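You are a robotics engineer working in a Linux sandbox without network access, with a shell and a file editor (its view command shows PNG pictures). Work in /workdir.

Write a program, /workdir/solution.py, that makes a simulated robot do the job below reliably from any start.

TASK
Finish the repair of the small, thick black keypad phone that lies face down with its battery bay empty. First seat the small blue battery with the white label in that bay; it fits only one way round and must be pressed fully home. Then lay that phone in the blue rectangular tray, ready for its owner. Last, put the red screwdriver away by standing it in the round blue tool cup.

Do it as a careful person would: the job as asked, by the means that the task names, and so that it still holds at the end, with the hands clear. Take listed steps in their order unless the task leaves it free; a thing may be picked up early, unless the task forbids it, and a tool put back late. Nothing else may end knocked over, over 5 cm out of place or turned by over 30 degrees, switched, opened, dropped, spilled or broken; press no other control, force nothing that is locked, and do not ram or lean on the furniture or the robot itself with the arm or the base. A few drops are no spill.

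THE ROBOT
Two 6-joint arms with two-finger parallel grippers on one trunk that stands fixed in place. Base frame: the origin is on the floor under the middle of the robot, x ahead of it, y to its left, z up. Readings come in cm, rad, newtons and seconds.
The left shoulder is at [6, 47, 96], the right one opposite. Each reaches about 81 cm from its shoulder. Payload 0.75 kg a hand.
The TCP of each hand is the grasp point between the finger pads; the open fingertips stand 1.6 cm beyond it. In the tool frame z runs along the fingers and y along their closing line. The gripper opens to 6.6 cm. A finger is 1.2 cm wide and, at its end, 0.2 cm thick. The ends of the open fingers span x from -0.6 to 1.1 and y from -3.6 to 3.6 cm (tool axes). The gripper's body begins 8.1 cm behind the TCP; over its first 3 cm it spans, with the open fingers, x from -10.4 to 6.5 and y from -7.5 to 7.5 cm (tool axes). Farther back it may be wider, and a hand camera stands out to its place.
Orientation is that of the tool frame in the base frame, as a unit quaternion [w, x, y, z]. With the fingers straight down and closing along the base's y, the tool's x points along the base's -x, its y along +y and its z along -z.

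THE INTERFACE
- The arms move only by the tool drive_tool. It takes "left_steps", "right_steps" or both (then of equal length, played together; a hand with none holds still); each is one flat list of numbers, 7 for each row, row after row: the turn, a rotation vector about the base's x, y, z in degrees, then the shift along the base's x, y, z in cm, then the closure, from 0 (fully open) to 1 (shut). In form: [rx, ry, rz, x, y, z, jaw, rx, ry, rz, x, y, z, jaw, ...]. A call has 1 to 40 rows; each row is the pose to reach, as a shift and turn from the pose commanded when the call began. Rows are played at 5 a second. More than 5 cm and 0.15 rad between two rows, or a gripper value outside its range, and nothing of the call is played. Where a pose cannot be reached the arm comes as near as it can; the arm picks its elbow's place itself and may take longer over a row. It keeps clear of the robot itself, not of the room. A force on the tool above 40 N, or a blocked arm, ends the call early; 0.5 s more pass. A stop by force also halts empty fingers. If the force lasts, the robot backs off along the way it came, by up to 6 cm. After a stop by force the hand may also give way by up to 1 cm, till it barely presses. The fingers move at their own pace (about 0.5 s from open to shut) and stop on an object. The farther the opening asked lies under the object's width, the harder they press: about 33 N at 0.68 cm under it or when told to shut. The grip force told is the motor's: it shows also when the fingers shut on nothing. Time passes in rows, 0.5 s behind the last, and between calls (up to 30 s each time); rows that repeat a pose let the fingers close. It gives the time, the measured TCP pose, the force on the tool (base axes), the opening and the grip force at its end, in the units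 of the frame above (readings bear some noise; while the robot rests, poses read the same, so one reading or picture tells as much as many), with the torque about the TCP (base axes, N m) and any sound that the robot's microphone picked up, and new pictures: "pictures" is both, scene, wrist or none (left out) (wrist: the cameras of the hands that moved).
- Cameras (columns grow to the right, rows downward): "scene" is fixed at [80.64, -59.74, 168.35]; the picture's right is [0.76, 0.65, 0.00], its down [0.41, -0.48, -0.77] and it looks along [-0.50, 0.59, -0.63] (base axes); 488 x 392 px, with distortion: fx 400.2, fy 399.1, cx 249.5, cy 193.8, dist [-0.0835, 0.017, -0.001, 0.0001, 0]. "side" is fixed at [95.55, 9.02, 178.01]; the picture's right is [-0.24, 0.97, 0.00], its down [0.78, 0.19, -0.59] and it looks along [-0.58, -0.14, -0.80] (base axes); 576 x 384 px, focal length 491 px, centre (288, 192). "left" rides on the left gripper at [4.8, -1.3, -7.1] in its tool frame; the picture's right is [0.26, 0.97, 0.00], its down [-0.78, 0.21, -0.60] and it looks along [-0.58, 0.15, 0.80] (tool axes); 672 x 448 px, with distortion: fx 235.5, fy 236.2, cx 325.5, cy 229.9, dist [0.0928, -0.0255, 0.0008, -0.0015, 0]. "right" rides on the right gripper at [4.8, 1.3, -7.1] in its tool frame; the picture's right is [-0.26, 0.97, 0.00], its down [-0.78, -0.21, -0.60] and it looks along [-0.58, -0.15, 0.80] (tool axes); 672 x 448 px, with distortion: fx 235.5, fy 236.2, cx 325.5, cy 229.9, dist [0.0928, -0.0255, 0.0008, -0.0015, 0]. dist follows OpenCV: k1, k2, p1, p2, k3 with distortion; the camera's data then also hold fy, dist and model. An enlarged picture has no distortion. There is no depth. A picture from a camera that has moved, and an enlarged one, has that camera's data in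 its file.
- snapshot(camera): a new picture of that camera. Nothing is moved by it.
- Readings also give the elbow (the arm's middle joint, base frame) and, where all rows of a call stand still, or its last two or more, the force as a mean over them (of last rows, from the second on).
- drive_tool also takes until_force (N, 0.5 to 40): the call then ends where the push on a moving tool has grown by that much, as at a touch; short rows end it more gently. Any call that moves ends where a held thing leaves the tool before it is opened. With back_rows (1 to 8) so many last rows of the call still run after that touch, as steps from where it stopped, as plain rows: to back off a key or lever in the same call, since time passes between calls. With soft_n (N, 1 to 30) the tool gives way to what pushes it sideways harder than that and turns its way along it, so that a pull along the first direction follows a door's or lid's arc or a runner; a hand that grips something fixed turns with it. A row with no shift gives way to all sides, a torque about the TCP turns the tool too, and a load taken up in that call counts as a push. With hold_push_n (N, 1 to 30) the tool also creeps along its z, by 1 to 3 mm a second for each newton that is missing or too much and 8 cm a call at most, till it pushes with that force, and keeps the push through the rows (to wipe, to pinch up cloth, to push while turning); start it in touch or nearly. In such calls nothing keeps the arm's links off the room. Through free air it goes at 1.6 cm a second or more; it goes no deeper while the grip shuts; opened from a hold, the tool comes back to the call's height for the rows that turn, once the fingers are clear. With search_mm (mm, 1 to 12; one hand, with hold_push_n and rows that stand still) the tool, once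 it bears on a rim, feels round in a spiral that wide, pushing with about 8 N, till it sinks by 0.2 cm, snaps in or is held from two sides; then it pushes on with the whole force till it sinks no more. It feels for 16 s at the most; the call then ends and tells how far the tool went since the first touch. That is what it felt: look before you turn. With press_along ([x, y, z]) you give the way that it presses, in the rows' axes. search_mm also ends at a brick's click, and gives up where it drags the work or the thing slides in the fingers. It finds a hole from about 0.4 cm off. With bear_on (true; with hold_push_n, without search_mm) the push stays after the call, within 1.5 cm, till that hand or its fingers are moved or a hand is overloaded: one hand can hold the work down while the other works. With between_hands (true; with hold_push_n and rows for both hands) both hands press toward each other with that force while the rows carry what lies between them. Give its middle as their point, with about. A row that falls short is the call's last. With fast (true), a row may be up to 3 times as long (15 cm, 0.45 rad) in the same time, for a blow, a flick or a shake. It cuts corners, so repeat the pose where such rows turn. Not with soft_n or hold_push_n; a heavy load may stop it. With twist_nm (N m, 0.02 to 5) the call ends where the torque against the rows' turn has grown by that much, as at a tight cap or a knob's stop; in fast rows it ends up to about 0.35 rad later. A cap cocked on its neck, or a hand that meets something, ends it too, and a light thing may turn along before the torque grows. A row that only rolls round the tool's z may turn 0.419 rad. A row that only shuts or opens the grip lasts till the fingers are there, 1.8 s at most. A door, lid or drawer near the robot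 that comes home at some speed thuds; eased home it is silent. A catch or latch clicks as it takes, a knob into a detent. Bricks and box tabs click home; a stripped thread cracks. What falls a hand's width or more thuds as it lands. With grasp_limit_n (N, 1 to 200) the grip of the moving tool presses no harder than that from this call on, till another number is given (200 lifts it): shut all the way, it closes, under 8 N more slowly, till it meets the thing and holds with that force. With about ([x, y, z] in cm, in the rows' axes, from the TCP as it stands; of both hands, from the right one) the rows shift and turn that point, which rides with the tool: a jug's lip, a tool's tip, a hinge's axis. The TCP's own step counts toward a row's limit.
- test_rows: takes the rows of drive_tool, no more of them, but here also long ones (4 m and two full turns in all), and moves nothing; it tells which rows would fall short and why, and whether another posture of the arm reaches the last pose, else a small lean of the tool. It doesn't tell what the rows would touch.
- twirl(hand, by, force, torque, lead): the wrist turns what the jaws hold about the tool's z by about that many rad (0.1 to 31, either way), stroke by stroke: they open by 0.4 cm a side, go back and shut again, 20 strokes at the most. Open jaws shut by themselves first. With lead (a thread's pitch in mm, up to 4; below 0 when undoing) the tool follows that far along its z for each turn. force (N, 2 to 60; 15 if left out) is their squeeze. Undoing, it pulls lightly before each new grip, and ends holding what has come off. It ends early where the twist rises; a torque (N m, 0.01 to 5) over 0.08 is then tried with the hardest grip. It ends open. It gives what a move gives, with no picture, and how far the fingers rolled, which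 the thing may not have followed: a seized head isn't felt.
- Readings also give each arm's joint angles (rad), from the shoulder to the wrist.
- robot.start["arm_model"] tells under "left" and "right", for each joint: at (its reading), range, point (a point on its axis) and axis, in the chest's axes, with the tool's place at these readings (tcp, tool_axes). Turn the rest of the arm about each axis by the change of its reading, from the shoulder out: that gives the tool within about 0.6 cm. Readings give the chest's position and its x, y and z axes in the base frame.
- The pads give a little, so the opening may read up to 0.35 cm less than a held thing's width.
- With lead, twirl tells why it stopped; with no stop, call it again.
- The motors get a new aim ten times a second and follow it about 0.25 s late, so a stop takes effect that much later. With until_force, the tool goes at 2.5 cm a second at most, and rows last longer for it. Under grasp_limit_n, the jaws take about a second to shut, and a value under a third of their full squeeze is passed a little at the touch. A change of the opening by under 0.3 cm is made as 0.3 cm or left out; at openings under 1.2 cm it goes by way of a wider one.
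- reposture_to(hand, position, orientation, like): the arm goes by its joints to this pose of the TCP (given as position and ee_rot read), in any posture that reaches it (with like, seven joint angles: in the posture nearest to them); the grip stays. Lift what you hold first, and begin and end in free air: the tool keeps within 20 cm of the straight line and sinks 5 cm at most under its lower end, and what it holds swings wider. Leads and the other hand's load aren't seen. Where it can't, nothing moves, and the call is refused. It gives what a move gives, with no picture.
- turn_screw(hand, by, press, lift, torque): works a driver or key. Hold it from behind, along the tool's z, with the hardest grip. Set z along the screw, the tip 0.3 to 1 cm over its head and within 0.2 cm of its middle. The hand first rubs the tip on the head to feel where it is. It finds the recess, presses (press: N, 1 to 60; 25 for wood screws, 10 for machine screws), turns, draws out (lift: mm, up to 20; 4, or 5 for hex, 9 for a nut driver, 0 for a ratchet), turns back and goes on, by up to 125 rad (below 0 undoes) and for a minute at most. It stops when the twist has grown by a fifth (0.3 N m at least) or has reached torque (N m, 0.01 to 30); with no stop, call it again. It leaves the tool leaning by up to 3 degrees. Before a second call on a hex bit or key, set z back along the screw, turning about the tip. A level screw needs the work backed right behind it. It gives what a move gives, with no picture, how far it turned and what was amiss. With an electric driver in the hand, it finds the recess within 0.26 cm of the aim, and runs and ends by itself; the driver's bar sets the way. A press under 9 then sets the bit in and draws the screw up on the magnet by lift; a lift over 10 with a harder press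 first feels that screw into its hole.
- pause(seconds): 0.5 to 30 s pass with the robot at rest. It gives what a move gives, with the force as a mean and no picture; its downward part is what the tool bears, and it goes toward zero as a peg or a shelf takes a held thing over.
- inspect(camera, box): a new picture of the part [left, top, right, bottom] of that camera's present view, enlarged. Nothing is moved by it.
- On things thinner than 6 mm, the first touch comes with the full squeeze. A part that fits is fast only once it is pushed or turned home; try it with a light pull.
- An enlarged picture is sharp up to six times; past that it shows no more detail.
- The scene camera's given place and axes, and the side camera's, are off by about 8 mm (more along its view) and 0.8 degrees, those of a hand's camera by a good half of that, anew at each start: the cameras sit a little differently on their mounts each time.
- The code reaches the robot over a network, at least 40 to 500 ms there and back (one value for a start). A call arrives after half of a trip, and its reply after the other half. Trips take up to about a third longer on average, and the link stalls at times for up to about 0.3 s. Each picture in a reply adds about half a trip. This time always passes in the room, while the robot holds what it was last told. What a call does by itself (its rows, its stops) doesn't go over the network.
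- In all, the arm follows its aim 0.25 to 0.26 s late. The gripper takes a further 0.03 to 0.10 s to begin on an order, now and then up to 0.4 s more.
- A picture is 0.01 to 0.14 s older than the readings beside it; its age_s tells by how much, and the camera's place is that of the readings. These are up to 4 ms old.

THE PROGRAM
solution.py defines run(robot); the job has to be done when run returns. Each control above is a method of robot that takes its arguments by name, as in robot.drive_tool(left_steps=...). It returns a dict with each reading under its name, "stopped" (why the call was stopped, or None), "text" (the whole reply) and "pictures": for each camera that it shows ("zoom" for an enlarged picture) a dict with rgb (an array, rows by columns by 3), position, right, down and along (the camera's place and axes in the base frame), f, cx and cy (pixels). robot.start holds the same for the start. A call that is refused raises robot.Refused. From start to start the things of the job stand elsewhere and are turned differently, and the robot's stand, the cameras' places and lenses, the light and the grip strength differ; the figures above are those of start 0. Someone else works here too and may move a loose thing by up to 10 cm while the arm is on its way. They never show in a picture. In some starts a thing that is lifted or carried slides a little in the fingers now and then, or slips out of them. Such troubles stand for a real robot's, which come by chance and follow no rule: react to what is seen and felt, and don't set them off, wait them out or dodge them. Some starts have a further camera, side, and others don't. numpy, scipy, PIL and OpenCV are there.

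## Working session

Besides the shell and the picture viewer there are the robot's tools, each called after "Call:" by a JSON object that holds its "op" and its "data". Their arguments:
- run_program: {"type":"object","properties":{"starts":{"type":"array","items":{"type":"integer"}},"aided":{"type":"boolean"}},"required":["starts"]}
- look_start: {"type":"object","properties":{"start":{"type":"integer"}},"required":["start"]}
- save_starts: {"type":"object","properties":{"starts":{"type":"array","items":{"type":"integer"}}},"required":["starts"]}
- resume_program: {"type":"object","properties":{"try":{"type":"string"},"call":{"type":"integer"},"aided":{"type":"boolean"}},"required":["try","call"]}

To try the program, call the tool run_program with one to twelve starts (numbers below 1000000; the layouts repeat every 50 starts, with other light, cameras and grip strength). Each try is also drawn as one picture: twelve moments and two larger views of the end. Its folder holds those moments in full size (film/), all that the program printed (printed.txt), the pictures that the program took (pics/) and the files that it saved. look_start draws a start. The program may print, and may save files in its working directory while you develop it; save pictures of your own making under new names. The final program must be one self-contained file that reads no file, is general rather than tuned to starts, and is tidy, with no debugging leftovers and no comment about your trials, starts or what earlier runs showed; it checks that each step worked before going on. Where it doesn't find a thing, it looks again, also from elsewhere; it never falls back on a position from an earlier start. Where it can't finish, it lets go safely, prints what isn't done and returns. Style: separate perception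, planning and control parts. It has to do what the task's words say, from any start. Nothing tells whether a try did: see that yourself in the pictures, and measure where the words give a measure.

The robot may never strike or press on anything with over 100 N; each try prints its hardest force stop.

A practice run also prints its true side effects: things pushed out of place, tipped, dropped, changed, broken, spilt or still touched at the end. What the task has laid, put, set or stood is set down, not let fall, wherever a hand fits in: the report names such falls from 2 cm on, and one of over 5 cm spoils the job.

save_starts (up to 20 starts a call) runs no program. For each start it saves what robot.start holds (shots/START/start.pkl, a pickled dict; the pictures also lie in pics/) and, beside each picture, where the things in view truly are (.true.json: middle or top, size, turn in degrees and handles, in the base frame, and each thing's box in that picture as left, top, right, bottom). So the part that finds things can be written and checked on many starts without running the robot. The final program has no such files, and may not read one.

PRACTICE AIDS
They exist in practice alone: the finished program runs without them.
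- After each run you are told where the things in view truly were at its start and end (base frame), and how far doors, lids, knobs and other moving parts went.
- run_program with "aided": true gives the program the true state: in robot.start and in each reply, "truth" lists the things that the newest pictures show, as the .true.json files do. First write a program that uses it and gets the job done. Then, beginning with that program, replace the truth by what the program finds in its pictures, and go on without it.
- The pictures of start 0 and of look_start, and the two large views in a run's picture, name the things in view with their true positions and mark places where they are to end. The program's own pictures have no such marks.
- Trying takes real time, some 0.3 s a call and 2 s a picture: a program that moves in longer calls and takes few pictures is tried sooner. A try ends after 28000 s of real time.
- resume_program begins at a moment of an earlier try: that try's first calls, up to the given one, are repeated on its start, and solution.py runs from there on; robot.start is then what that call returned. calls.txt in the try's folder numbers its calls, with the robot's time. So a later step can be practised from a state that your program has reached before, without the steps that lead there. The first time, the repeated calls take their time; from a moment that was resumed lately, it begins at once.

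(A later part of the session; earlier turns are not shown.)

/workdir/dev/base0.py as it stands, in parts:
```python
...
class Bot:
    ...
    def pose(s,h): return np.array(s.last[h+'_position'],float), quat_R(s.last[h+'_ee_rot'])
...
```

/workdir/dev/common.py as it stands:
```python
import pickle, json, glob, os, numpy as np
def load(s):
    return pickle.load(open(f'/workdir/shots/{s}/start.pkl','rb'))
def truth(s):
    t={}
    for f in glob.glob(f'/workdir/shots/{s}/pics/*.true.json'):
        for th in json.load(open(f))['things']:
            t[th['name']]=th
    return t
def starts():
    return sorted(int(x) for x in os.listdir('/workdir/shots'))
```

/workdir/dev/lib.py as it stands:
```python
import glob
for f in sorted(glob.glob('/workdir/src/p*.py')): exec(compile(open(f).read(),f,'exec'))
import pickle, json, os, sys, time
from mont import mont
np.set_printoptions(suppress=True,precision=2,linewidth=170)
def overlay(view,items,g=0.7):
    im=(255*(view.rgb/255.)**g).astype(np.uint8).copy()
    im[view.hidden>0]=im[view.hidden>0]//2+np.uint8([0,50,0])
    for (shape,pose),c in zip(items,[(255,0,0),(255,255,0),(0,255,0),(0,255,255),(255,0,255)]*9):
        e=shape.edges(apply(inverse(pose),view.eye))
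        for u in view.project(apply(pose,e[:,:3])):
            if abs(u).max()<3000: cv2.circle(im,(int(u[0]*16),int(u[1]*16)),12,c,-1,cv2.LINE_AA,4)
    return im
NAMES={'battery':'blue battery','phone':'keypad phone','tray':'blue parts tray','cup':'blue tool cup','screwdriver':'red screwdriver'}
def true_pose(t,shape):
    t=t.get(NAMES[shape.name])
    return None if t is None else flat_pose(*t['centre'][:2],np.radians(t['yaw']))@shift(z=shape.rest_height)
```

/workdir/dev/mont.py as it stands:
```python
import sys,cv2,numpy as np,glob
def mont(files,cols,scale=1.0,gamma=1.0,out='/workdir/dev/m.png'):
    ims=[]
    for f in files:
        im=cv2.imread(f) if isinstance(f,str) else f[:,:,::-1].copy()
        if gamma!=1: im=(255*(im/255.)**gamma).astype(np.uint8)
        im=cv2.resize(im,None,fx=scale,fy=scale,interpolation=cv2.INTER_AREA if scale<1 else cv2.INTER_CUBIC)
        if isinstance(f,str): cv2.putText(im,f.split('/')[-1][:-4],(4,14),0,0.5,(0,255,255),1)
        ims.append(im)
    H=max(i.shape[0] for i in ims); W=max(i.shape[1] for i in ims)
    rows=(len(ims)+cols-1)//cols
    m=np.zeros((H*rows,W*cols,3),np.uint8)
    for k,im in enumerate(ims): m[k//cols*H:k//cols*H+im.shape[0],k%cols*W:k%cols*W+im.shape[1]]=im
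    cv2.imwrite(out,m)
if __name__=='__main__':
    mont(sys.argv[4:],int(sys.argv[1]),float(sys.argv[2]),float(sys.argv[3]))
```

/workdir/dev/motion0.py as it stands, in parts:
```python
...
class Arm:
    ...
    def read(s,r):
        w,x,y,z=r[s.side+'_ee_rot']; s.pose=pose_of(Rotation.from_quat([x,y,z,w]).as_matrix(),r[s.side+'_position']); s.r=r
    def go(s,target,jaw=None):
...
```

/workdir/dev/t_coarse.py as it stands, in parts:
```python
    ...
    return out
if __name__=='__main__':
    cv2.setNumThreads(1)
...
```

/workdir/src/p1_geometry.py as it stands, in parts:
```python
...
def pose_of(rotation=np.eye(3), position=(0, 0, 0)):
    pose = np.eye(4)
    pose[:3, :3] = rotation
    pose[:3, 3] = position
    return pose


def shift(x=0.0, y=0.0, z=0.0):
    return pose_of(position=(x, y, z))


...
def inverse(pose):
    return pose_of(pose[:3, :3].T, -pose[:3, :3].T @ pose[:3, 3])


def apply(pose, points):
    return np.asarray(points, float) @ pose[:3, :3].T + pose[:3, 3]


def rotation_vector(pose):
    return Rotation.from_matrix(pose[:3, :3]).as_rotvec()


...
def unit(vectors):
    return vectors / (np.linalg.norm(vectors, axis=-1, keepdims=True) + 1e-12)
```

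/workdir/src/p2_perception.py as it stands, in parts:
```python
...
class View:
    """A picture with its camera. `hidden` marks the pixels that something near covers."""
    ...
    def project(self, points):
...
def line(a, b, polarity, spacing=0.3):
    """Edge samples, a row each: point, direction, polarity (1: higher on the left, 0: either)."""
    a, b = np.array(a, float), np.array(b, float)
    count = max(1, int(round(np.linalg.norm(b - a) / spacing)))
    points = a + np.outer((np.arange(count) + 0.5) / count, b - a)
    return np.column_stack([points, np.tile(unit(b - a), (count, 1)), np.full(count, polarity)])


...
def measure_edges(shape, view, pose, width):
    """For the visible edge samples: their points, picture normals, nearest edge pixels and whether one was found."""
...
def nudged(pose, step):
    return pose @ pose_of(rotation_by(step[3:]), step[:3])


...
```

View /workdir/start0/pics/000_left.png

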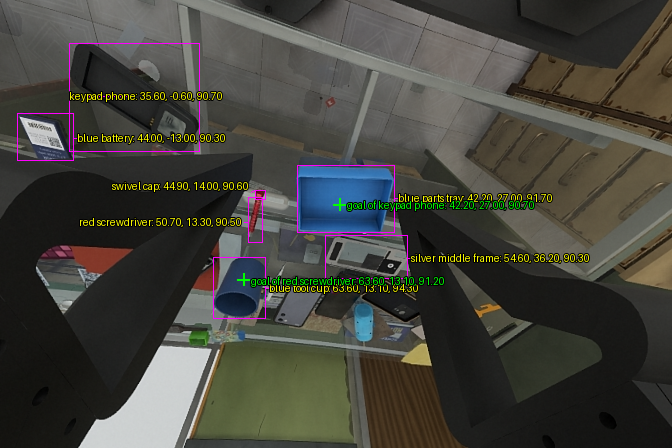

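```bash
cd /workdir/dev; cat > /tmp/a.py <<'E'
import sys; sys.path.insert(0,'/workdir/dev')
from lib import *
for run in ('010_start11','006_start8'):
    L=pickle.load(open(f'/workdir/runs/{run}/log.pkl','rb'))
    for i,e in enumerate(L):
        tag,r=e[0],e[-1]
        p=r.get('pictures',{})
        if p: print(run,i,tag,list(p),[round(float(x['f'])) for x in p.values()], e[1] if len(e)>2 and 'box' in e[1] else '')
E
python /tmp/a.py; ls /workdir/runs/006_start8/pics | head -50
```

```text
010_start11 0 start ['scene', 'right', 'left', 'side'] [457, 236, 236, 495] 
010_start11 4 hand ['zoom'] [1057] {'camera': 'side', 'box': [135, 188, 405, 368]}
010_start11 7 hand ['zoom'] [1057] {'camera': 'side', 'box': [135, 188, 405, 368]}
010_start11 10 hand ['zoom'] [1057] {'camera': 'side', 'box': [134, 188, 404, 368]}
010_start11 13 hand ['zoom'] [1057] {'camera': 'side', 'box': [135, 190, 405, 370]}
010_start11 17 blue parts tray ['left'] [236] 
010_start11 18 blue parts tray ['zoom'] [369] {'camera': 'left', 'box': [111, 0, 561, 300]}
010_start11 20 blue parts tray ['left'] [236] 
010_start11 21 blue parts tray ['zoom'] [369] {'camera': 'left', 'box': [102, 0, 552, 300]}
010_start11 23 blue parts tray ['left'] [236] 
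010_start11 24 blue parts tray ['zoom'] [369] {'camera': 'left', 'box': [121, 0, 571, 300]}
010_start11 28 red screwdriver ['left'] [236] 
010_start11 29 red screwdriver ['zoom'] [420] {'camera': 'left', 'box': [134, 47, 524, 307]}
010_start11 31 red screwdriver ['left'] [236] 
010_start11 32 red screwdriver ['zoom'] [418] {'camera': 'left', 'box': [128, 66, 518, 326]}
010_start11 34 red screwdriver ['left'] [236] 
010_start11 35 red screwdriver ['zoom'] [420] {'camera': 'left', 'box': [142, 44, 532, 304]}
010_start11 39 blue tool cup ['left'] [236] 
010_start11 40 blue tool cup ['zoom'] [426] {'camera': 'left', 'box': [153, 0, 543, 260]}
010_start11 42 blue tool cup ['left'] [236] 
010_start11 43 blue tool cup ['zoom'] [426] {'camera': 'left', 'box': [111, 0, 501, 260]}
010_start11 45 blue tool cup ['left'] [236] 
010_start11 46 blue tool cup ['zoom'] [426] {'camera': 'left', 'box': [173, 0, 563, 260]}
006_start8 0 start ['scene', 'right', 'left', 'side'] [430, 236, 236, 528] 
006_start8 3 a ['zoom'] [497] 
006_start8 5 s ['zoom'] [497] 
006_start8 7 s ['zoom'] [497] 
006_start8 9 s ['zoom'] [497] 
006_start8 11 s ['zoom'] [497] 
006_start8 13 s ['zoom'] [497] 
006_start8 15 s ['zoom'] [497] 
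006_start8 17 s ['zoom'] [497] 
006_start8 19 s ['zoom'] [497] 
006_start8 21 s ['zoom'] [497] 
006_start8 23 s ['zoom'] [497] 
006_start8 25 s ['zoom'] [497] 
006_start8 27 s ['zoom'] [497] 
006_start8 29 s ['zoom'] [497] 
006_start8 31 s ['zoom'] [497] 
006_start8 33 s ['zoom'] [497] 
006_start8 35 s ['zoom'] [497] 
006_start8 37 s ['zoom'] [497] 
006_start8 39 s ['zoom'] [497] 
006_start8 41 s ['zoom'] [497] 
006_start8 43 s ['zoom'] [497] 
006_start8 45 s ['zoom'] [497] 
006_start8 47 s ['zoom'] [497] 
006_start8 49 s ['zoom'] [497] 
006_start8 51 s ['zoom'] [497] 
006_start8 53 s ['zoom'] [497] 
006_start8 55 s ['zoom'] [497] 
006_start8 57 s ['zoom'] [497] 
006_start8 59 s ['zoom'] [497] 
006_start8 61 s ['zoom'] [497] 
006_start8 63 s ['zoom'] [497] 
006_start8 65 s ['zoom'] [497] 
006_start8 67 s ['zoom'] [497] 
006_start8 69 s ['zoom'] [497] 
006_start8 71 s ['zoom'] [497] 
006_start8 73 s ['zoom'] [497] 
006_start8 75 s ['zoom'] [497] 
006_start8 77 s ['zoom'] [497] 
006_start8 79 s ['zoom'] [497] 
006_start8 81 s ['zoom'] [497] 
006_start8 83 s ['zoom'] [497] 
006_start8 85 s ['zoom'] [497] 
006_start8 87 s ['zoom'] [497] 
006_start8 89 s ['zoom'] [497] 
006_start8 91 s ['zoom'] [497] 
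006_start8 93 s ['zoom'] [497] 
006_start8 95 s ['zoom'] [497] 
006_start8 97 s ['zoom'] [497] 
006_start8 99 s ['zoom'] [497] 
006_start8 102 jaw ['right'] [236] 
006_start8 103 jaw ['zoom'] [598] 
006_start8 105 jaw ['right'] [236] 
006_start8 106 jaw ['zoom'] [598] 
006_start8 108 jaw ['right'] [236] 
006_start8 109 jaw ['zoom'] [598] 
000_left.json
000_left.png
000_right.json
000_right.png
000_scene.json
000_scene.png
000_side.json
000_side.png
003_zoom.json
003_zoom.png
005_zoom.json
005_zoom.png
008_zoom.json
008_zoom.png
010_zoom.json
010_zoom.png
012_zoom.json
012_zoom.png
014_zoom.json
014_zoom.png
016_zoom.json
016_zoom.png
019_zoom.json
019_zoom.png
021_zoom.json
021_zoom.png
023_zoom.json
023_zoom.png
025_zoom.json
025_zoom.png
027_zoom.json
027_zoom.png
030_zoom.json
030_zoom.png
032_zoom.json
032_zoom.png
034_zoom.json
034_zoom.png
036_zoom.json
036_zoom.png
038_zoom.json
038_zoom.png
041_zoom.json
041_zoom.png
043_zoom.json
043_zoom.png
045_zoom.json
045_zoom.png
047_zoom.json
047_zoom.png
```

```bash
cd /workdir/dev; cat > /tmp/a.py <<'E'
import sys; sys.path.insert(0,'/workdir/dev')
from lib import *
from common import *
L=pickle.load(open(f'/workdir/runs/006_start8/log.pkl','rb'))
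ims=[L[103][-1]['pictures']['zoom']['rgb'],L[106][-1]['pictures']['zoom']['rgb']]
L=pickle.load(open(f'/workdir/runs/010_start11/log.pkl','rb'))
ims+=[L[29][-1]['pictures']['zoom']['rgb'],L[28][-1]['pictures']['left']['rgb']]
mont(ims,2,1.0,0.55)
E
python /tmp/a.py
```

```text
(no output)
```

View /workdir/dev/m.png

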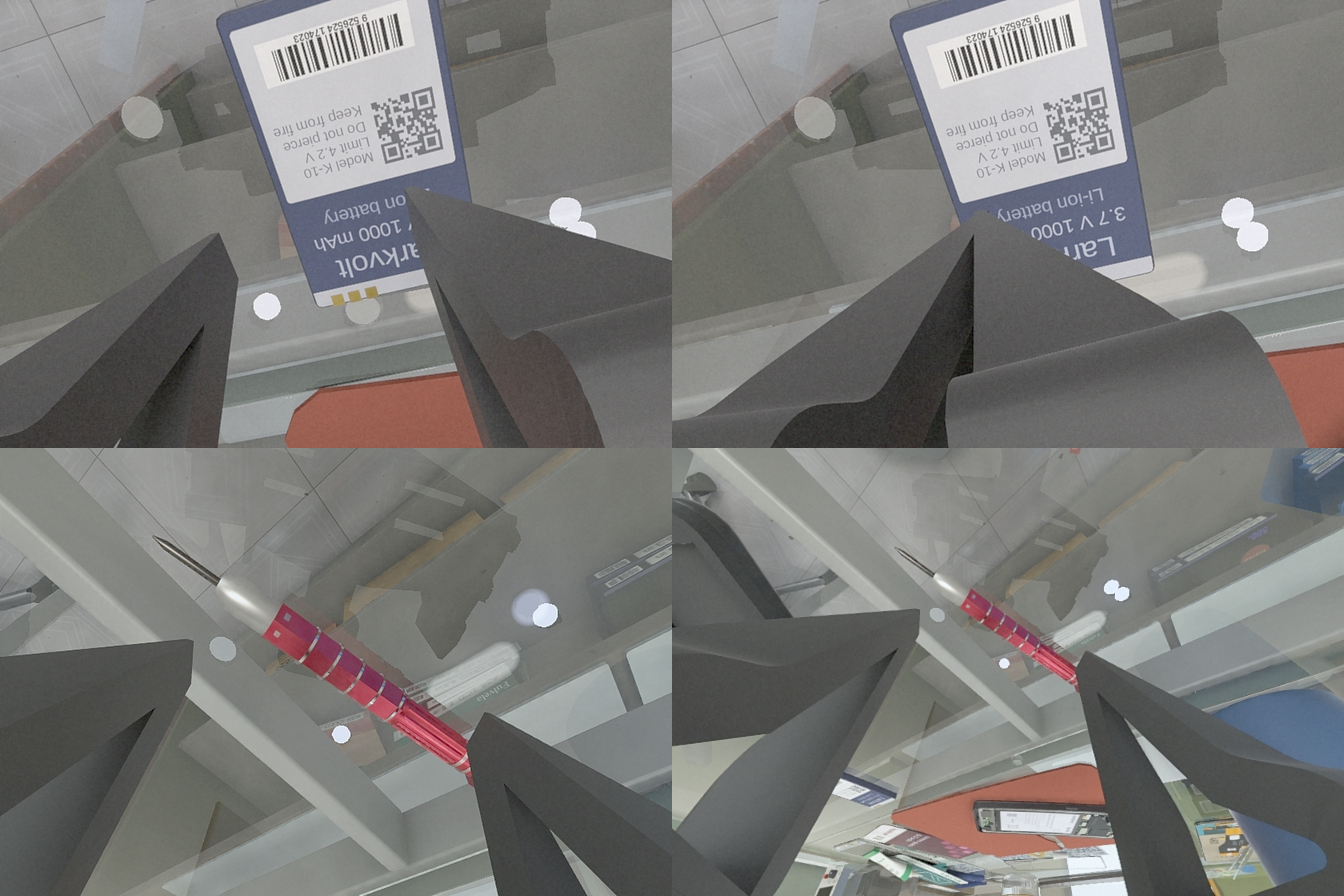

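```bash
cd /workdir/dev; cat > cal_fing.py <<'E'
from lib import *
from common import *
from scipy.optimize import least_squares
class Fingers(Shape):
    contrast=0.08
    search_widths=(0.7,0.45,0.3,0.15,0.08)
    P=np.array([0.6,0.2,1.6/4.9,1.6/4.9,2.05/4.9,0.0,0.6])
    h=3.3
    def edges(s,eye):
        w,t,far,rx,ry,dy,w2=s.P; E=[]; h=s.h+dy
        for g in (-1,1):
            def ridge(d): return (w+rx*d,g*(h+t+ry*d),1.6-d)
            def inner(d): return (-w2-far*d,g*h,1.6-d)
            E+=[line(ridge(0.1),ridge(2.6),-g,0.15),line((-0.45,g*h,1.6),(0.45,g*h,1.6),-g,0.08),line(inner(0.15),inner(3.5),g,0.2)]
        return np.vstack(E)
def toolpose(r,side):
    w,x,y,z=r[side+'_ee_rot']; return pose_of(Rotation.from_quat([x,y,z,w]).as_matrix(),r[side+'_position'])
if __name__=='__main__':
    F=Fingers(); V=[]
    for s in range(50):
        d=load(s)
        for side in ('left','right'):
            v=View(d['pictures'][side]); v.pose=inverse(toolpose(d,side))@v.pose; V.append((s,side,v))
    print(V[0][2].pose,V[1][2].pose,V[2][2].pose,sep='\n')
    R=[fit(F,[v],np.eye(4),leeway=(.3,.3,.3,.006,.006,.006)) for s,side,v in V]
    print('support',np.percentile([r.support for r in R],[0,10,25,50,90]))
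    t=np.array([r.pose[:3,3] for r in R]); print(t.mean(0),t.std(0))
    mont([overlay(V[i][2],[(F,R[i].pose)],0.5)[80:400,130:550] for i in range(6)],3,1.3)
E
python cal_fing.py
```

```text
[[ 0.26 -0.77 -0.58  4.84]
 [ 0.97  0.21  0.15 -1.15]
 [ 0.   -0.6   0.8  -7.  ]
 [ 0.    0.    0.    1.  ]]
[[-0.26 -0.78 -0.58  4.79]
 [ 0.97 -0.21 -0.15  1.12]
 [-0.   -0.6   0.8  -7.07]
 [ 0.    0.    0.    1.  ]]
[[ 0.26 -0.77 -0.58  4.75]
 [ 0.97  0.21  0.15 -1.25]
 [ 0.   -0.6   0.8  -7.02]
 [ 0.    0.    0.    1.  ]]
support [0.02 0.05 0.07 0.09 0.17]
[0.04 0.   0.02] [0.17 0.17 0.09]
```

View /workdir/dev/m.png

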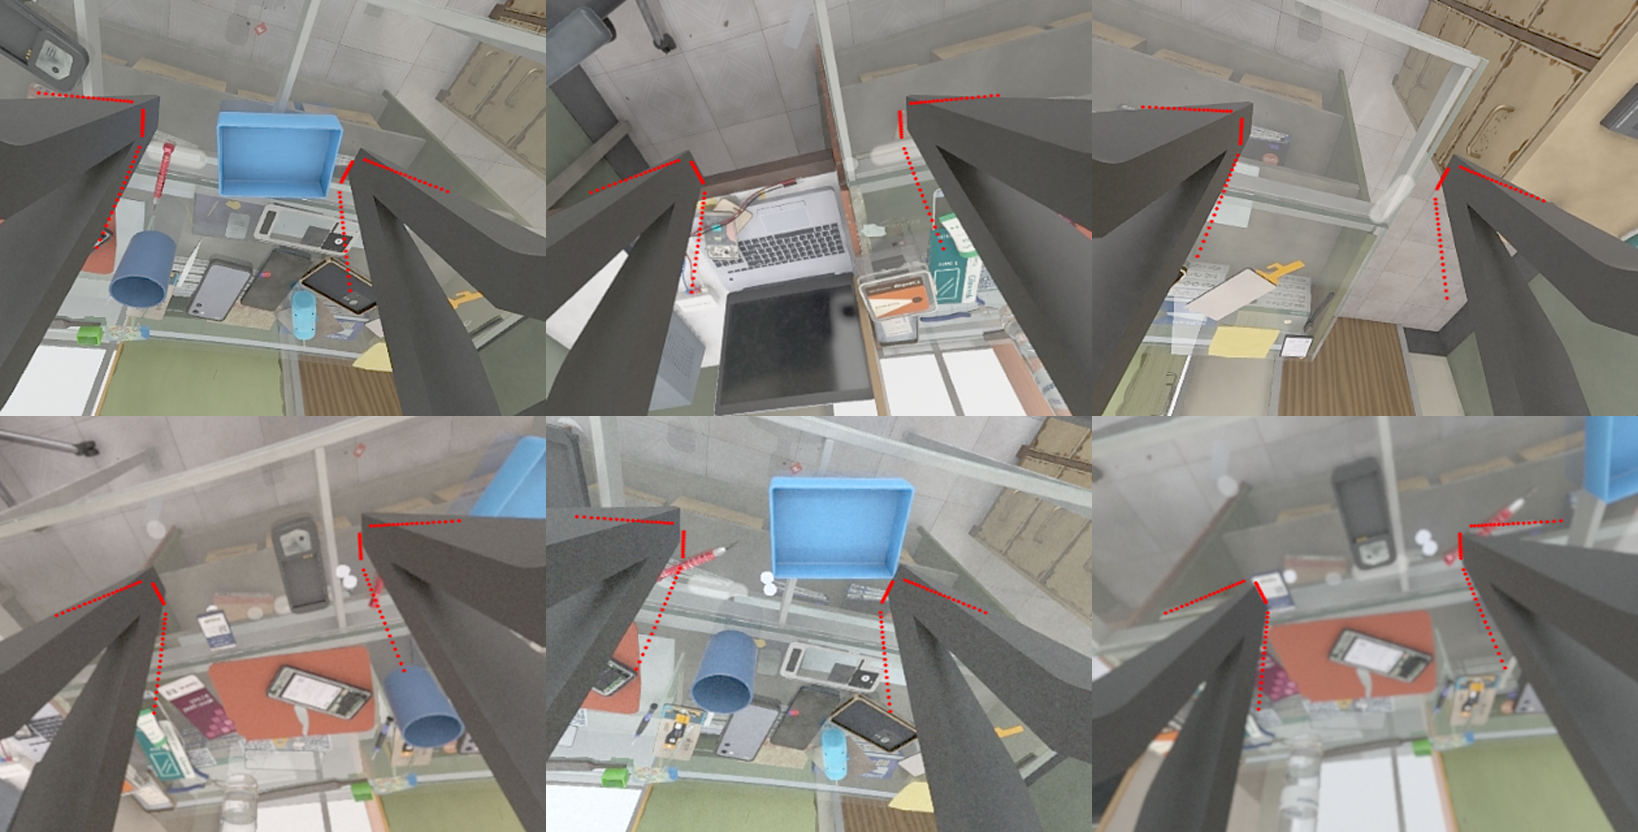

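```bash
cd /workdir/dev; cat > cal_fing.py <<'E'
from lib import *
from common import *
from scipy.optimize import least_squares
class Fingers(Shape):
    contrast=0.08
    search_widths=(0.7,0.45,0.3,0.15,0.08)
    P=np.array([0.6,0.2,0.05,0.3,0.42,0.0,0.6])
    h=3.3
    def edges(s,eye):
        w,t,far,rx,ry,dy,w2=s.P; E=[]; h=s.h+dy
        for g in (-1,1):
            def ridge(d): return np.array((w+rx*d,g*(h+t+ry*d),1.6-d))
            def inner(d): return np.array((-w2-far*d,g*h,1.6-d))
            def tip(x): return np.array((x,g*h,1.6))
            for f,ts,pol in ((ridge,np.linspace(0.1,2.2,16),g),(tip,np.linspace(-.42,.42,10),g),(inner,np.linspace(.15,3,16),-g)):
                E+=[[*f(u),*unit(f(u+.01)-f(u)),pol] for u in ts]
        return np.array(E)
def toolpose(r,side):
    w,x,y,z=r[side+'_ee_rot']; return pose_of(Rotation.from_quat([x,y,z,w]).as_matrix(),r[side+'_position'])
if __name__=='__main__':
    F=Fingers(); V=[]
    for s in range(50):
        d=load(s)
        for side in ('left','right'):
            v=View(d['pictures'][side]); v.pose=inverse(toolpose(d,side))@v.pose; V.append((s,side,v))
    lee=np.array((.3,.3,.3,.006,.006,.006))
    for it,w in enumerate((0.5,0.4,0.3,0.2,0.12,0.08,0.08,0.08)):
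        R=[fit(F,[v],np.eye(4),leeway=lee,widths=[x for x in F.search_widths if x>=w]) for s,side,v in V]
        # linearised bundle, per-view poses eliminated
        H=np.diag(np.array([.3,.1,1,1,1,.02,.3])**-2.); g=H@(F.P-Fingers.P); res=[]
        for (s,side,v),r in zip(V,R):
            pts,n,t,found,rad,_=measure_edges(F,v,r.pose,w)
            if len(pts)!=84: continue
            st=np.r_[r.pose[:3,3],rotation_vector(r.pose)]
            def m(P,st):
                o=F.P; F.P=P; e=F.edges(None)[:,:3]; F.P=o
                return ((v.project(apply(nudged(np.eye(4),st),e))-t)*n).sum(1)
            m0=m(F.P,st); A=np.column_stack([(m(F.P+1e-4*a,st)-m0)/1e-4 for a in np.eye(7)]); B=np.column_stack([(m(F.P,st+1e-4*a)-m0)/1e-4 for a in np.eye(6)])
            W=found/(1+(m0/(0.3*rad))**2)**2/(0.4*rad)**2; res.append(np.where(found,m0,np.nan))
            Hb=B.T@(B*W[:,None])+np.diag(lee**-2); gb=B.T@(W*m0)+st/lee**2; Hab=A.T@(B*W[:,None])
            H=H+A.T@(A*W[:,None])-Hab@np.linalg.solve(Hb,Hab.T); g=g+A.T@(W*m0)-Hab@np.linalg.solve(Hb,gb)
        F.P=F.P-np.linalg.solve(H,g)
        t=np.array([r.pose[:3,3] for r in R])
        print(w,np.round(F.P,3).tolist(),'support',np.percentile([r.support for r in R],[0,10,50]),'t',t.mean(0),t.std(0),'res',np.nanmedian(np.abs(res)))
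    print(np.nanmedian(np.array(res)[0::2],0)); print(np.nanmedian(np.array(res)[1::2],0))
    o=np.argsort([r.support for r in R])
    mont([overlay(V[i][2],[(F,R[i].pose)],0.5)[80:400,130:550] for i in o[[0,1,2,3,50,90]]],3,1.3)
E
python cal_fing.py
```

```text
0.5 [0.797, 0.229, 0.123, 0.239, 0.428, -0.01, 0.27] support [0.46 0.66 0.93] t [ 0.13  0.03 -0.  ] [0.22 0.21 0.14] res 1.677835408090118
0.4 [0.82, 0.266, 0.153, 0.24, 0.355, -0.005, 0.19] support [0.45 0.66 0.9 ] t [ 0.03  0.04 -0.03] [0.24 0.23 0.21] res 0.8874600234094506
0.3 [0.845, 0.237, 0.167, 0.252, 0.302, -0.007, 0.149] support [0.39 0.64 0.9 ] t [ 0.02  0.04 -0.01] [0.26 0.25 0.26] res 0.6138752304696538
0.2 [0.891, 0.146, 0.175, 0.246, 0.31, -0.012, 0.12] support [0.38 0.69 0.9 ] t [0.02 0.04 0.  ] [0.27 0.25 0.26] res 0.5185272440843126
0.12 [0.924, 0.056, 0.185, 0.234, 0.342, -0.015, 0.103] support [0.27 0.58 0.83] t [0.01 0.03 0.01] [0.27 0.25 0.29] res 0.3656353569163597
0.08 [0.933, 0.036, 0.194, 0.23, 0.355, -0.017, 0.087] support [0.17 0.45 0.73] t [0.01 0.03 0.01] [0.27 0.24 0.3 ] res 0.24777394349677972
0.08 [0.931, 0.038, 0.199, 0.228, 0.361, -0.018, 0.083] support [0.17 0.46 0.73] t [0.01 0.03 0.  ] [0.27 0.24 0.3 ] res 0.2174145048379385
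0.08 [0.927, 0.043, 0.202, 0.226, 0.366, -0.02, 0.083] support [0.18 0.47 0.73] t [0.   0.03 0.01] [0.27 0.23 0.29] res 0.20390695510476822
[-0.25  0.07  0.09  0.01  0.    0.07  0.05  0.04  0.07  0.12  0.08  0.05  0.03  0.02 -0.07 -0.05 -0.57 -0.3  -0.06  0.24  0.39  0.39  0.36  0.38  0.4   0.35 -0.6  -0.46
 -0.36 -0.21 -0.11  0.1   0.12  0.26  0.47  0.56  0.59  0.83  0.96  1.15  1.09  1.52  0.77  0.52  0.14 -0.1  -0.1  -0.13 -0.07 -0.01  0.   -0.04  0.05  0.08  0.05  0.06
  0.06  0.08  0.03 -0.79  1.51  0.87  0.35  0.11  0.08  0.06  0.08  0.07 -0.15 -0.08 -0.05 -0.04 -0.01 -0.03 -0.05  0.04  0.07  0.08  0.08  0.1   0.14  0.18  0.17  0.23]
[-0.6  -0.25 -0.07  0.04  0.07  0.05  0.09  0.04  0.04  0.02 -0.01 -0.03 -0.    0.01 -0.04 -0.08  0.2  -0.03 -1.01 -0.75 -0.21 -0.09 -0.08 -0.06 -0.08 -0.02  0.12  0.01
 -0.01 -0.02 -0.03 -0.05 -0.01 -0.01 -0.02 -0.04 -0.05 -0.07 -0.08 -0.12 -0.02 -0.14  0.4   0.04 -0.01  0.04  0.   -0.03 -0.02 -0.01 -0.01 -0.06 -0.05  0.   -0.01 -0.02
 -0.06 -0.1   0.57  1.1   0.8   0.01 -0.39 -0.46 -0.38 -0.39 -0.33 -0.29  0.49  0.32  0.2  -0.03 -0.1  -0.29 -0.41 -0.75 -0.96 -1.08 -1.24 -1.39 -1.44 -1.3  -1.76 -0.22]
```

View /workdir/dev/m.png

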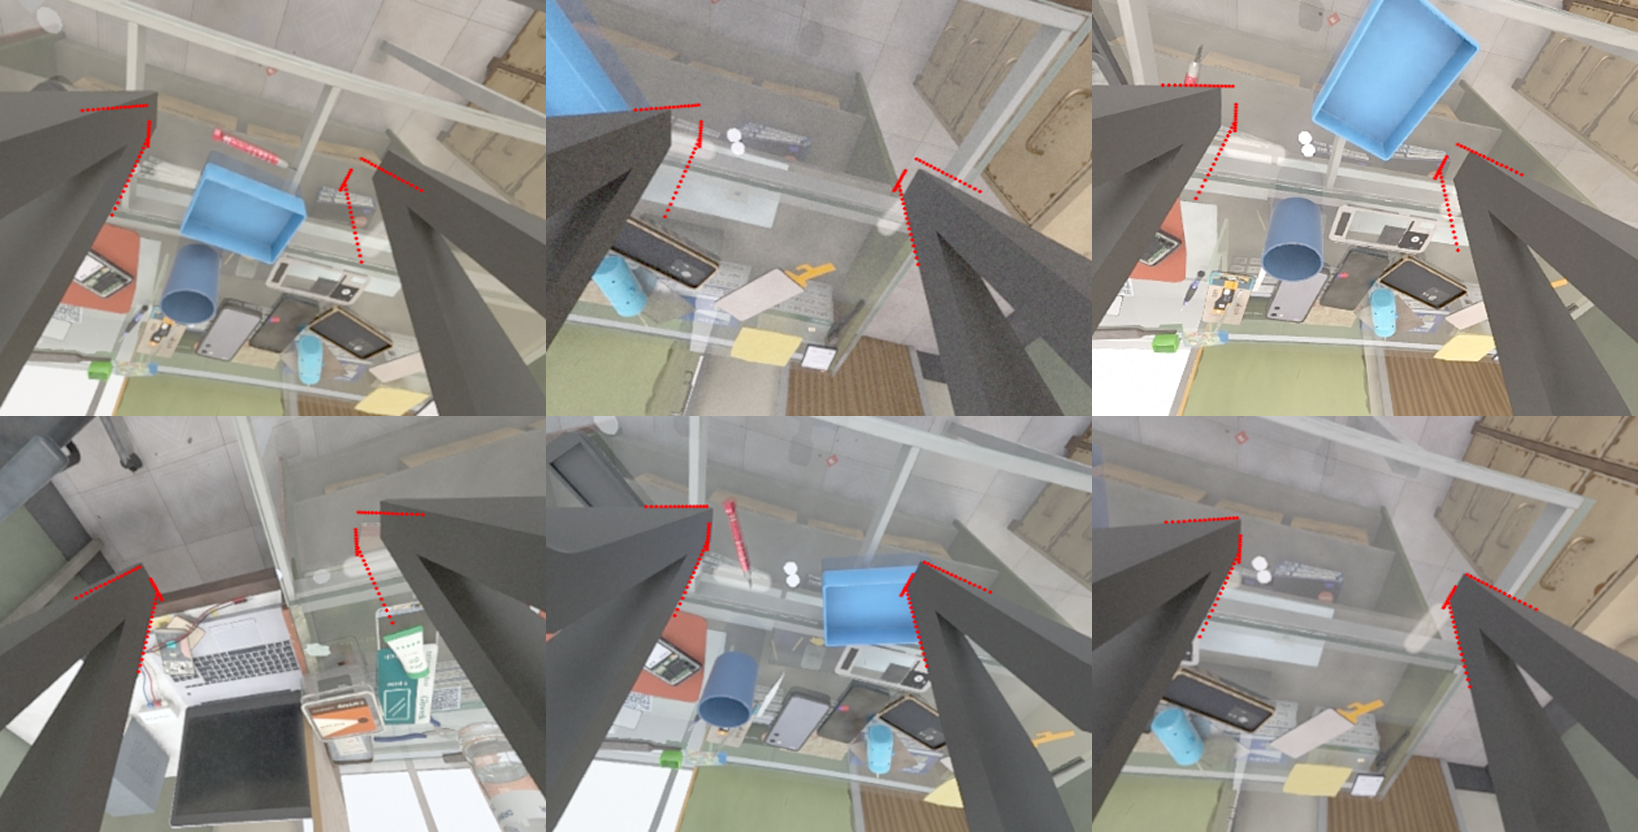

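```bash
cd /workdir/dev; cat > cal_fing.py <<'E'
from lib import *
from common import *
class Fingers(Shape):
    contrast=0.08
    search_widths=(0.5,0.3,0.15,0.08)
    # per finger (near, far): ridge x0, ridge slope x, inner x0, inner slope, tip dz ; ridge y0, slope y fixed
    P=np.array([0.93,0.226,-0.08,0.2,0, 0.93,0.226,-0.08,0.2,0, 0.04,0.366])
    h=3.3
    def edges(s,eye):
        E=[]; h=s.h; t,ry=s.P[10:]
        for g in (-1,1):
            w,rx,w2,far,dz=s.P[:5] if g*eye[1]>0 else s.P[5:10]
            def ridge(d): return np.array((w+rx*d,g*(h+t+ry*d),1.6-d))
            def inner(d): return np.array((w2-far*d,g*h,1.6-d))
            def tip(x): return np.array((x,g*h,1.6+dz))
            for f,ts,pol in ((ridge,np.linspace(0.25,2.2,16),g),(tip,np.linspace(.1,.75,10),g),(inner,np.linspace(.25,2.5,16),-g)):
                E+=[[*f(u),*unit(f(u+.01)-f(u)),pol] for u in ts]
        return np.array(E)
def toolpose(r,side):
    w,x,y,z=r[side+'_ee_rot']; return pose_of(Rotation.from_quat([x,y,z,w]).as_matrix(),r[side+'_position'])
if __name__=='__main__':
    F=Fingers(); V=[]; N=len(F.P)
    for s in range(50):
        d=load(s)
        for side in ('left','right'):
            v=View(d['pictures'][side]); v.pose=inverse(toolpose(d,side))@v.pose; V.append((s,side,v))
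    lee=np.array((.4,.4,.4,.006,.006,.006))
    R=[max((fit(F,[v],shift(*o),leeway=lee*[3,3,3,1,1,1]) for o in [(0,0,0)]+list(box((-.4,.4),(-.4,.4),(-.3,.3)))),key=lambda r:r.support) for s,side,v in V]
    for it,w in enumerate((0.2,0.12,0.08,0.08,0.08,.08)):
        R=[fit(F,[v],shift(*r.pose[:3,3]),leeway=lee,widths=[w]) for (s,side,v),r in zip(V,R)]
        H=np.diag(np.array([.3,.3,.3,.3,.2]*2+[.05,.1])**-2.); g=H@(F.P-Fingers.P); res=[]
        for (s,side,v),r in zip(V,R):
            pts,n,t,found,rad,_=measure_edges(F,v,r.pose,w)
            if len(pts)!=84: continue
            st=np.r_[r.pose[:3,3],rotation_vector(r.pose)]
            def m(P,st):
                o=F.P; F.P=P; e=F.edges(v.eye)[:,:3]; F.P=o
                return ((v.project(apply(nudged(np.eye(4),st),e))-t)*n).sum(1)
            m0=m(F.P,st); A=np.column_stack([(m(F.P+1e-4*a,st)-m0)/1e-4 for a in np.eye(N)]); B=np.column_stack([(m(F.P,st+1e-4*a)-m0)/1e-4 for a in np.eye(6)])
            W=found/(1+(m0/(0.3*rad))**2)**2/(0.4*rad)**2; res.append(np.where(found,m0,np.nan))
            Hb=B.T@(B*W[:,None])+np.diag(lee**-2); gb=B.T@(W*m0)+st/lee**2; Hab=A.T@(B*W[:,None])
            H=H+A.T@(A*W[:,None])-Hab@np.linalg.solve(Hb,Hab.T); g=g+A.T@(W*m0)-Hab@np.linalg.solve(Hb,gb)
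        F.P=F.P-np.linalg.solve(H,g)
        t=np.array([r.pose[:3,3] for r in R])
        print(w,np.round(F.P,3).tolist(),'support',np.percentile([r.support for r in R],[0,10,50]),'t',t.mean(0),t.std(0),'res %.3f'%np.nanmedian(np.abs(res)))
    print(np.nanmedian(np.array(res)[0::2],0)); print(np.nanmedian(np.array(res)[1::2],0)); print(np.abs(t).max(0), np.degrees(np.std([rotation_vector(r.pose) for r in R],0)))
    o=np.argsort([r.support for r in R])
    mont([overlay(V[i][2],[(F,R[i].pose)],0.5)[80:400,130:550] for i in o[[0,1,2,3,4,50]]],3,1.3)
E
time python cal_fing.py
```

```text
0.2 [0.979, 0.224, -0.031, 0.095, -0.065, 0.924, 0.229, -0.132, 0.208, 0.067, 0.022, 0.373] support [0.55 0.86 0.93] t [0.01 0.04 0.02] [0.33 0.28 0.45] res 0.274
0.12 [0.986, 0.223, -0.084, 0.091, 0.009, 0.944, 0.223, -0.112, 0.208, 0.042, -0.005, 0.377] support [0.5  0.86 0.94] t [-0.    0.04 -0.  ] [0.33 0.28 0.45] res 0.149
0.08 [0.99, 0.222, -0.111, 0.09, 0.051, 0.953, 0.222, -0.099, 0.208, 0.026, -0.023, 0.38] support [0.48 0.83 0.94] t [ 0.    0.04 -0.01] [0.33 0.28 0.45] res 0.125
0.08 [0.99, 0.223, -0.119, 0.089, 0.061, 0.955, 0.222, -0.096, 0.208, 0.022, -0.027, 0.378] support [0.45 0.83 0.94] t [ 0.    0.04 -0.01] [0.33 0.28 0.45] res 0.125
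0.08 [0.99, 0.224, -0.119, 0.089, 0.061, 0.955, 0.223, -0.095, 0.208, 0.022, -0.027, 0.376] support [0.46 0.83 0.93] t [ 0.    0.04 -0.01] [0.33 0.28 0.45] res 0.124
0.08 [0.989, 0.224, -0.12, 0.089, 0.062, 0.955, 0.223, -0.095, 0.208, 0.021, -0.027, 0.375] support [0.45 0.83 0.94] t [ 0.    0.04 -0.01] [0.33 0.28 0.45] res 0.124
[-0.27  0.1   0.08  0.01 -0.   -0.02  0.02  0.02  0.01  0.03 -0.02 -0.04 -0.02 -0.04 -0.01 -0.21  0.07  0.09  0.07  0.01  0.04  0.03  0.03 -0.02  0.03 -0.01 -0.09 -0.04
 -0.02 -0.03 -0.03 -0.04  0.02  0.04  0.06  0.04  0.08  0.1   0.09  0.07  0.1   0.15  0.67  0.36 -0.   -0.1  -0.09 -0.09 -0.03 -0.02  0.   -0.03  0.03  0.05  0.09  0.06
  0.06  0.07  0.   -0.   -0.01 -0.01  0.   -0.01 -0.02 -0.03 -0.02 -0.01 -0.06 -0.02  0.01 -0.02 -0.01 -0.02 -0.04 -0.05 -0.01 -0.01  0.03  0.04  0.02  0.01  0.02  0.04]
[-0.37 -0.15  0.    0.09  0.08  0.07  0.04  0.04  0.03 -0.01  0.02 -0.02 -0.    0.01 -0.01 -0.08 -0.02 -0.01  0.01  0.01 -0.01 -0.01  0.    0.01 -0.   -0.02 -0.06 -0.03
 -0.06 -0.04 -0.08 -0.05 -0.03 -0.    0.02 -0.01  0.02  0.03  0.01 -0.   -0.01  0.03  0.28 -0.01 -0.06  0.02 -0.07 -0.04 -0.   -0.04 -0.   -0.04  0.01  0.    0.05  0.
 -0.06 -0.1  -0.08 -0.12 -0.1  -0.06 -0.01 -0.01  0.03  0.06  0.11  0.12 -0.02 -0.   -0.04 -0.01  0.01  0.03  0.01  0.01  0.03  0.02  0.01  0.01  0.04  0.09 -0.01  0.04]
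[0.95 0.76 1.37] [0.15 0.04 0.2 ]
real	0m25.381s
user	0m24.936s
sys	0m0.596s
```

View /workdir/dev/m.png

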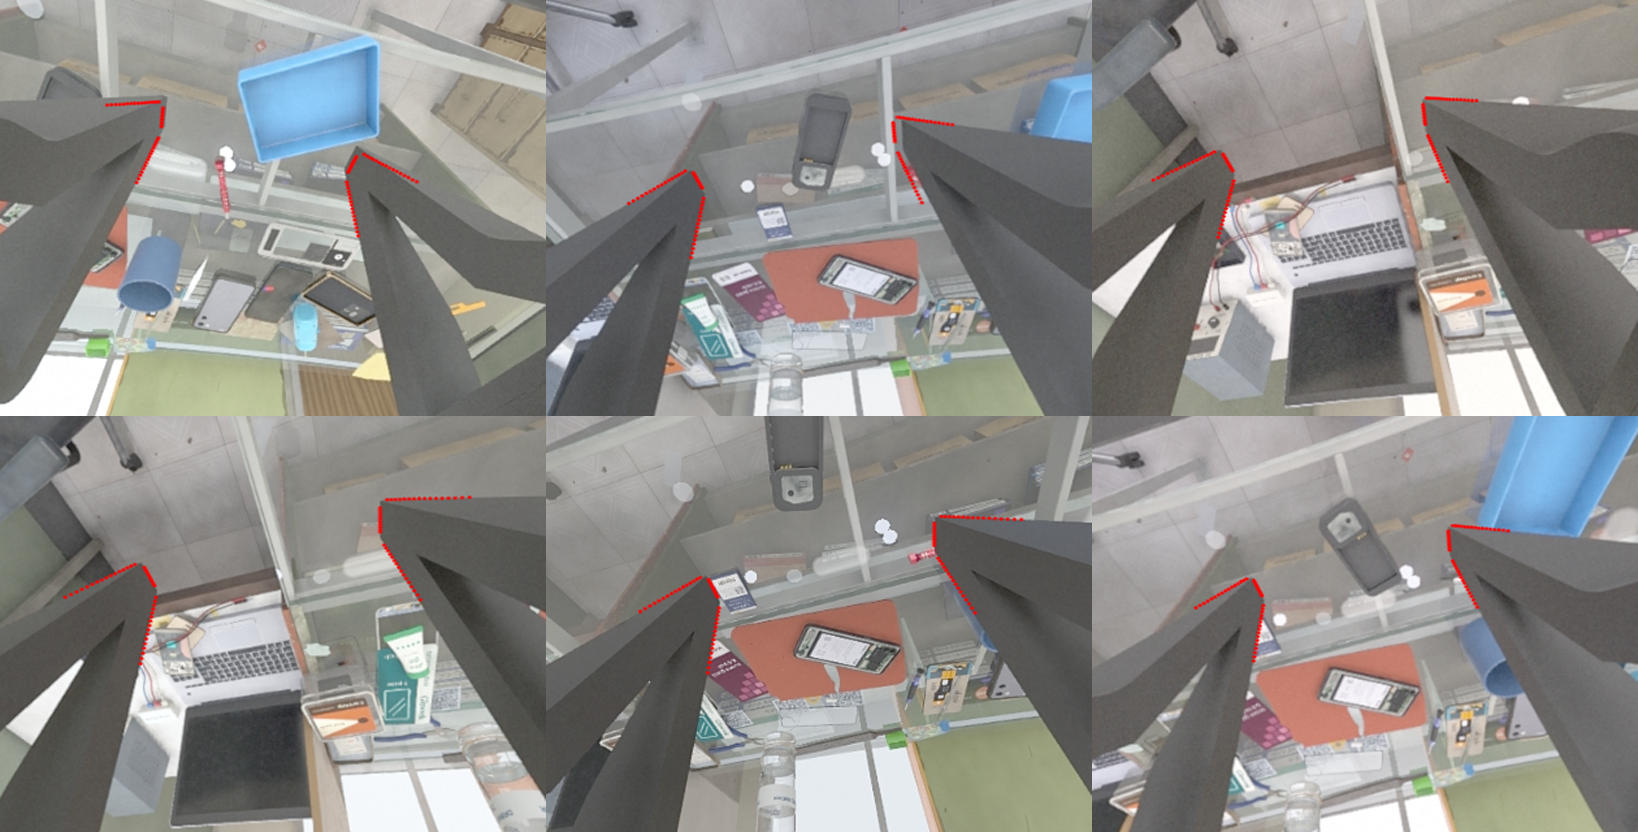

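```bash
cd /workdir/dev; cat > /tmp/a.py <<'E'
import sys; sys.path.insert(0,'/workdir/dev')
from lib import *
from common import *
import collections
D=collections.defaultdict(list)
for s in starts():
    for n,t in truth(s).items():
        if n in NAMES.values() or 'foot_top_z' not in t: continue
        D[n].append((*t['centre'][:2],t['foot_top_z'][1],*t['size']))
for n,v in D.items():
    v=np.array(v); print('%-28s n=%2d x %.0f..%.0f y %.0f..%.0f top %.1f..%.1f size'%(n,len(v),v[:,0].min(),v[:,0].max(),v[:,1].min(),v[:,1].max(),v[:,2].min(),v[:,2].max()),v[0,3:])
E
python /tmp/a.py
```

```text
silver middle frame          n=40 x 55..60 y 21..36 top 90.5..90.5 size [ 7.7 16.1  0.6]
old screen                   n=16 x 61..61 y -36..-32 top 90.2..90.2 size [ 7.2 15.8  0.2]
white glue tube              n=16 x 62..62 y -36..-31 top 92.7..92.7 size [4.7 2.  9.3]
head torch                   n=16 x 68..68 y -47..-42 top 94.2..94.2 size [5.  6.3 3.8]
phone battery                n=22 x 59..64 y -22..-2 top 90.9..90.9 size [6.2 8.8 0.4]
opened phone                 n=21 x 60..65 y -16..-1 top 91.5..91.5 size [ 7.4 16.1  1.2]
plum 6.5 inch screen guard   n=13 x 60..60 y -36..-26 top 90.1..90.1 size [ 7.3 16.   0.1]
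clear torch box              n= 9 x 68..68 y -47..-47 top 94.6..94.6 size [ 9.8 10.   4.6]
red peel tab                 n= 2 x 66..66 y 27..27 top 90.9..90.9 size [0.9 1.7 0. ]
```

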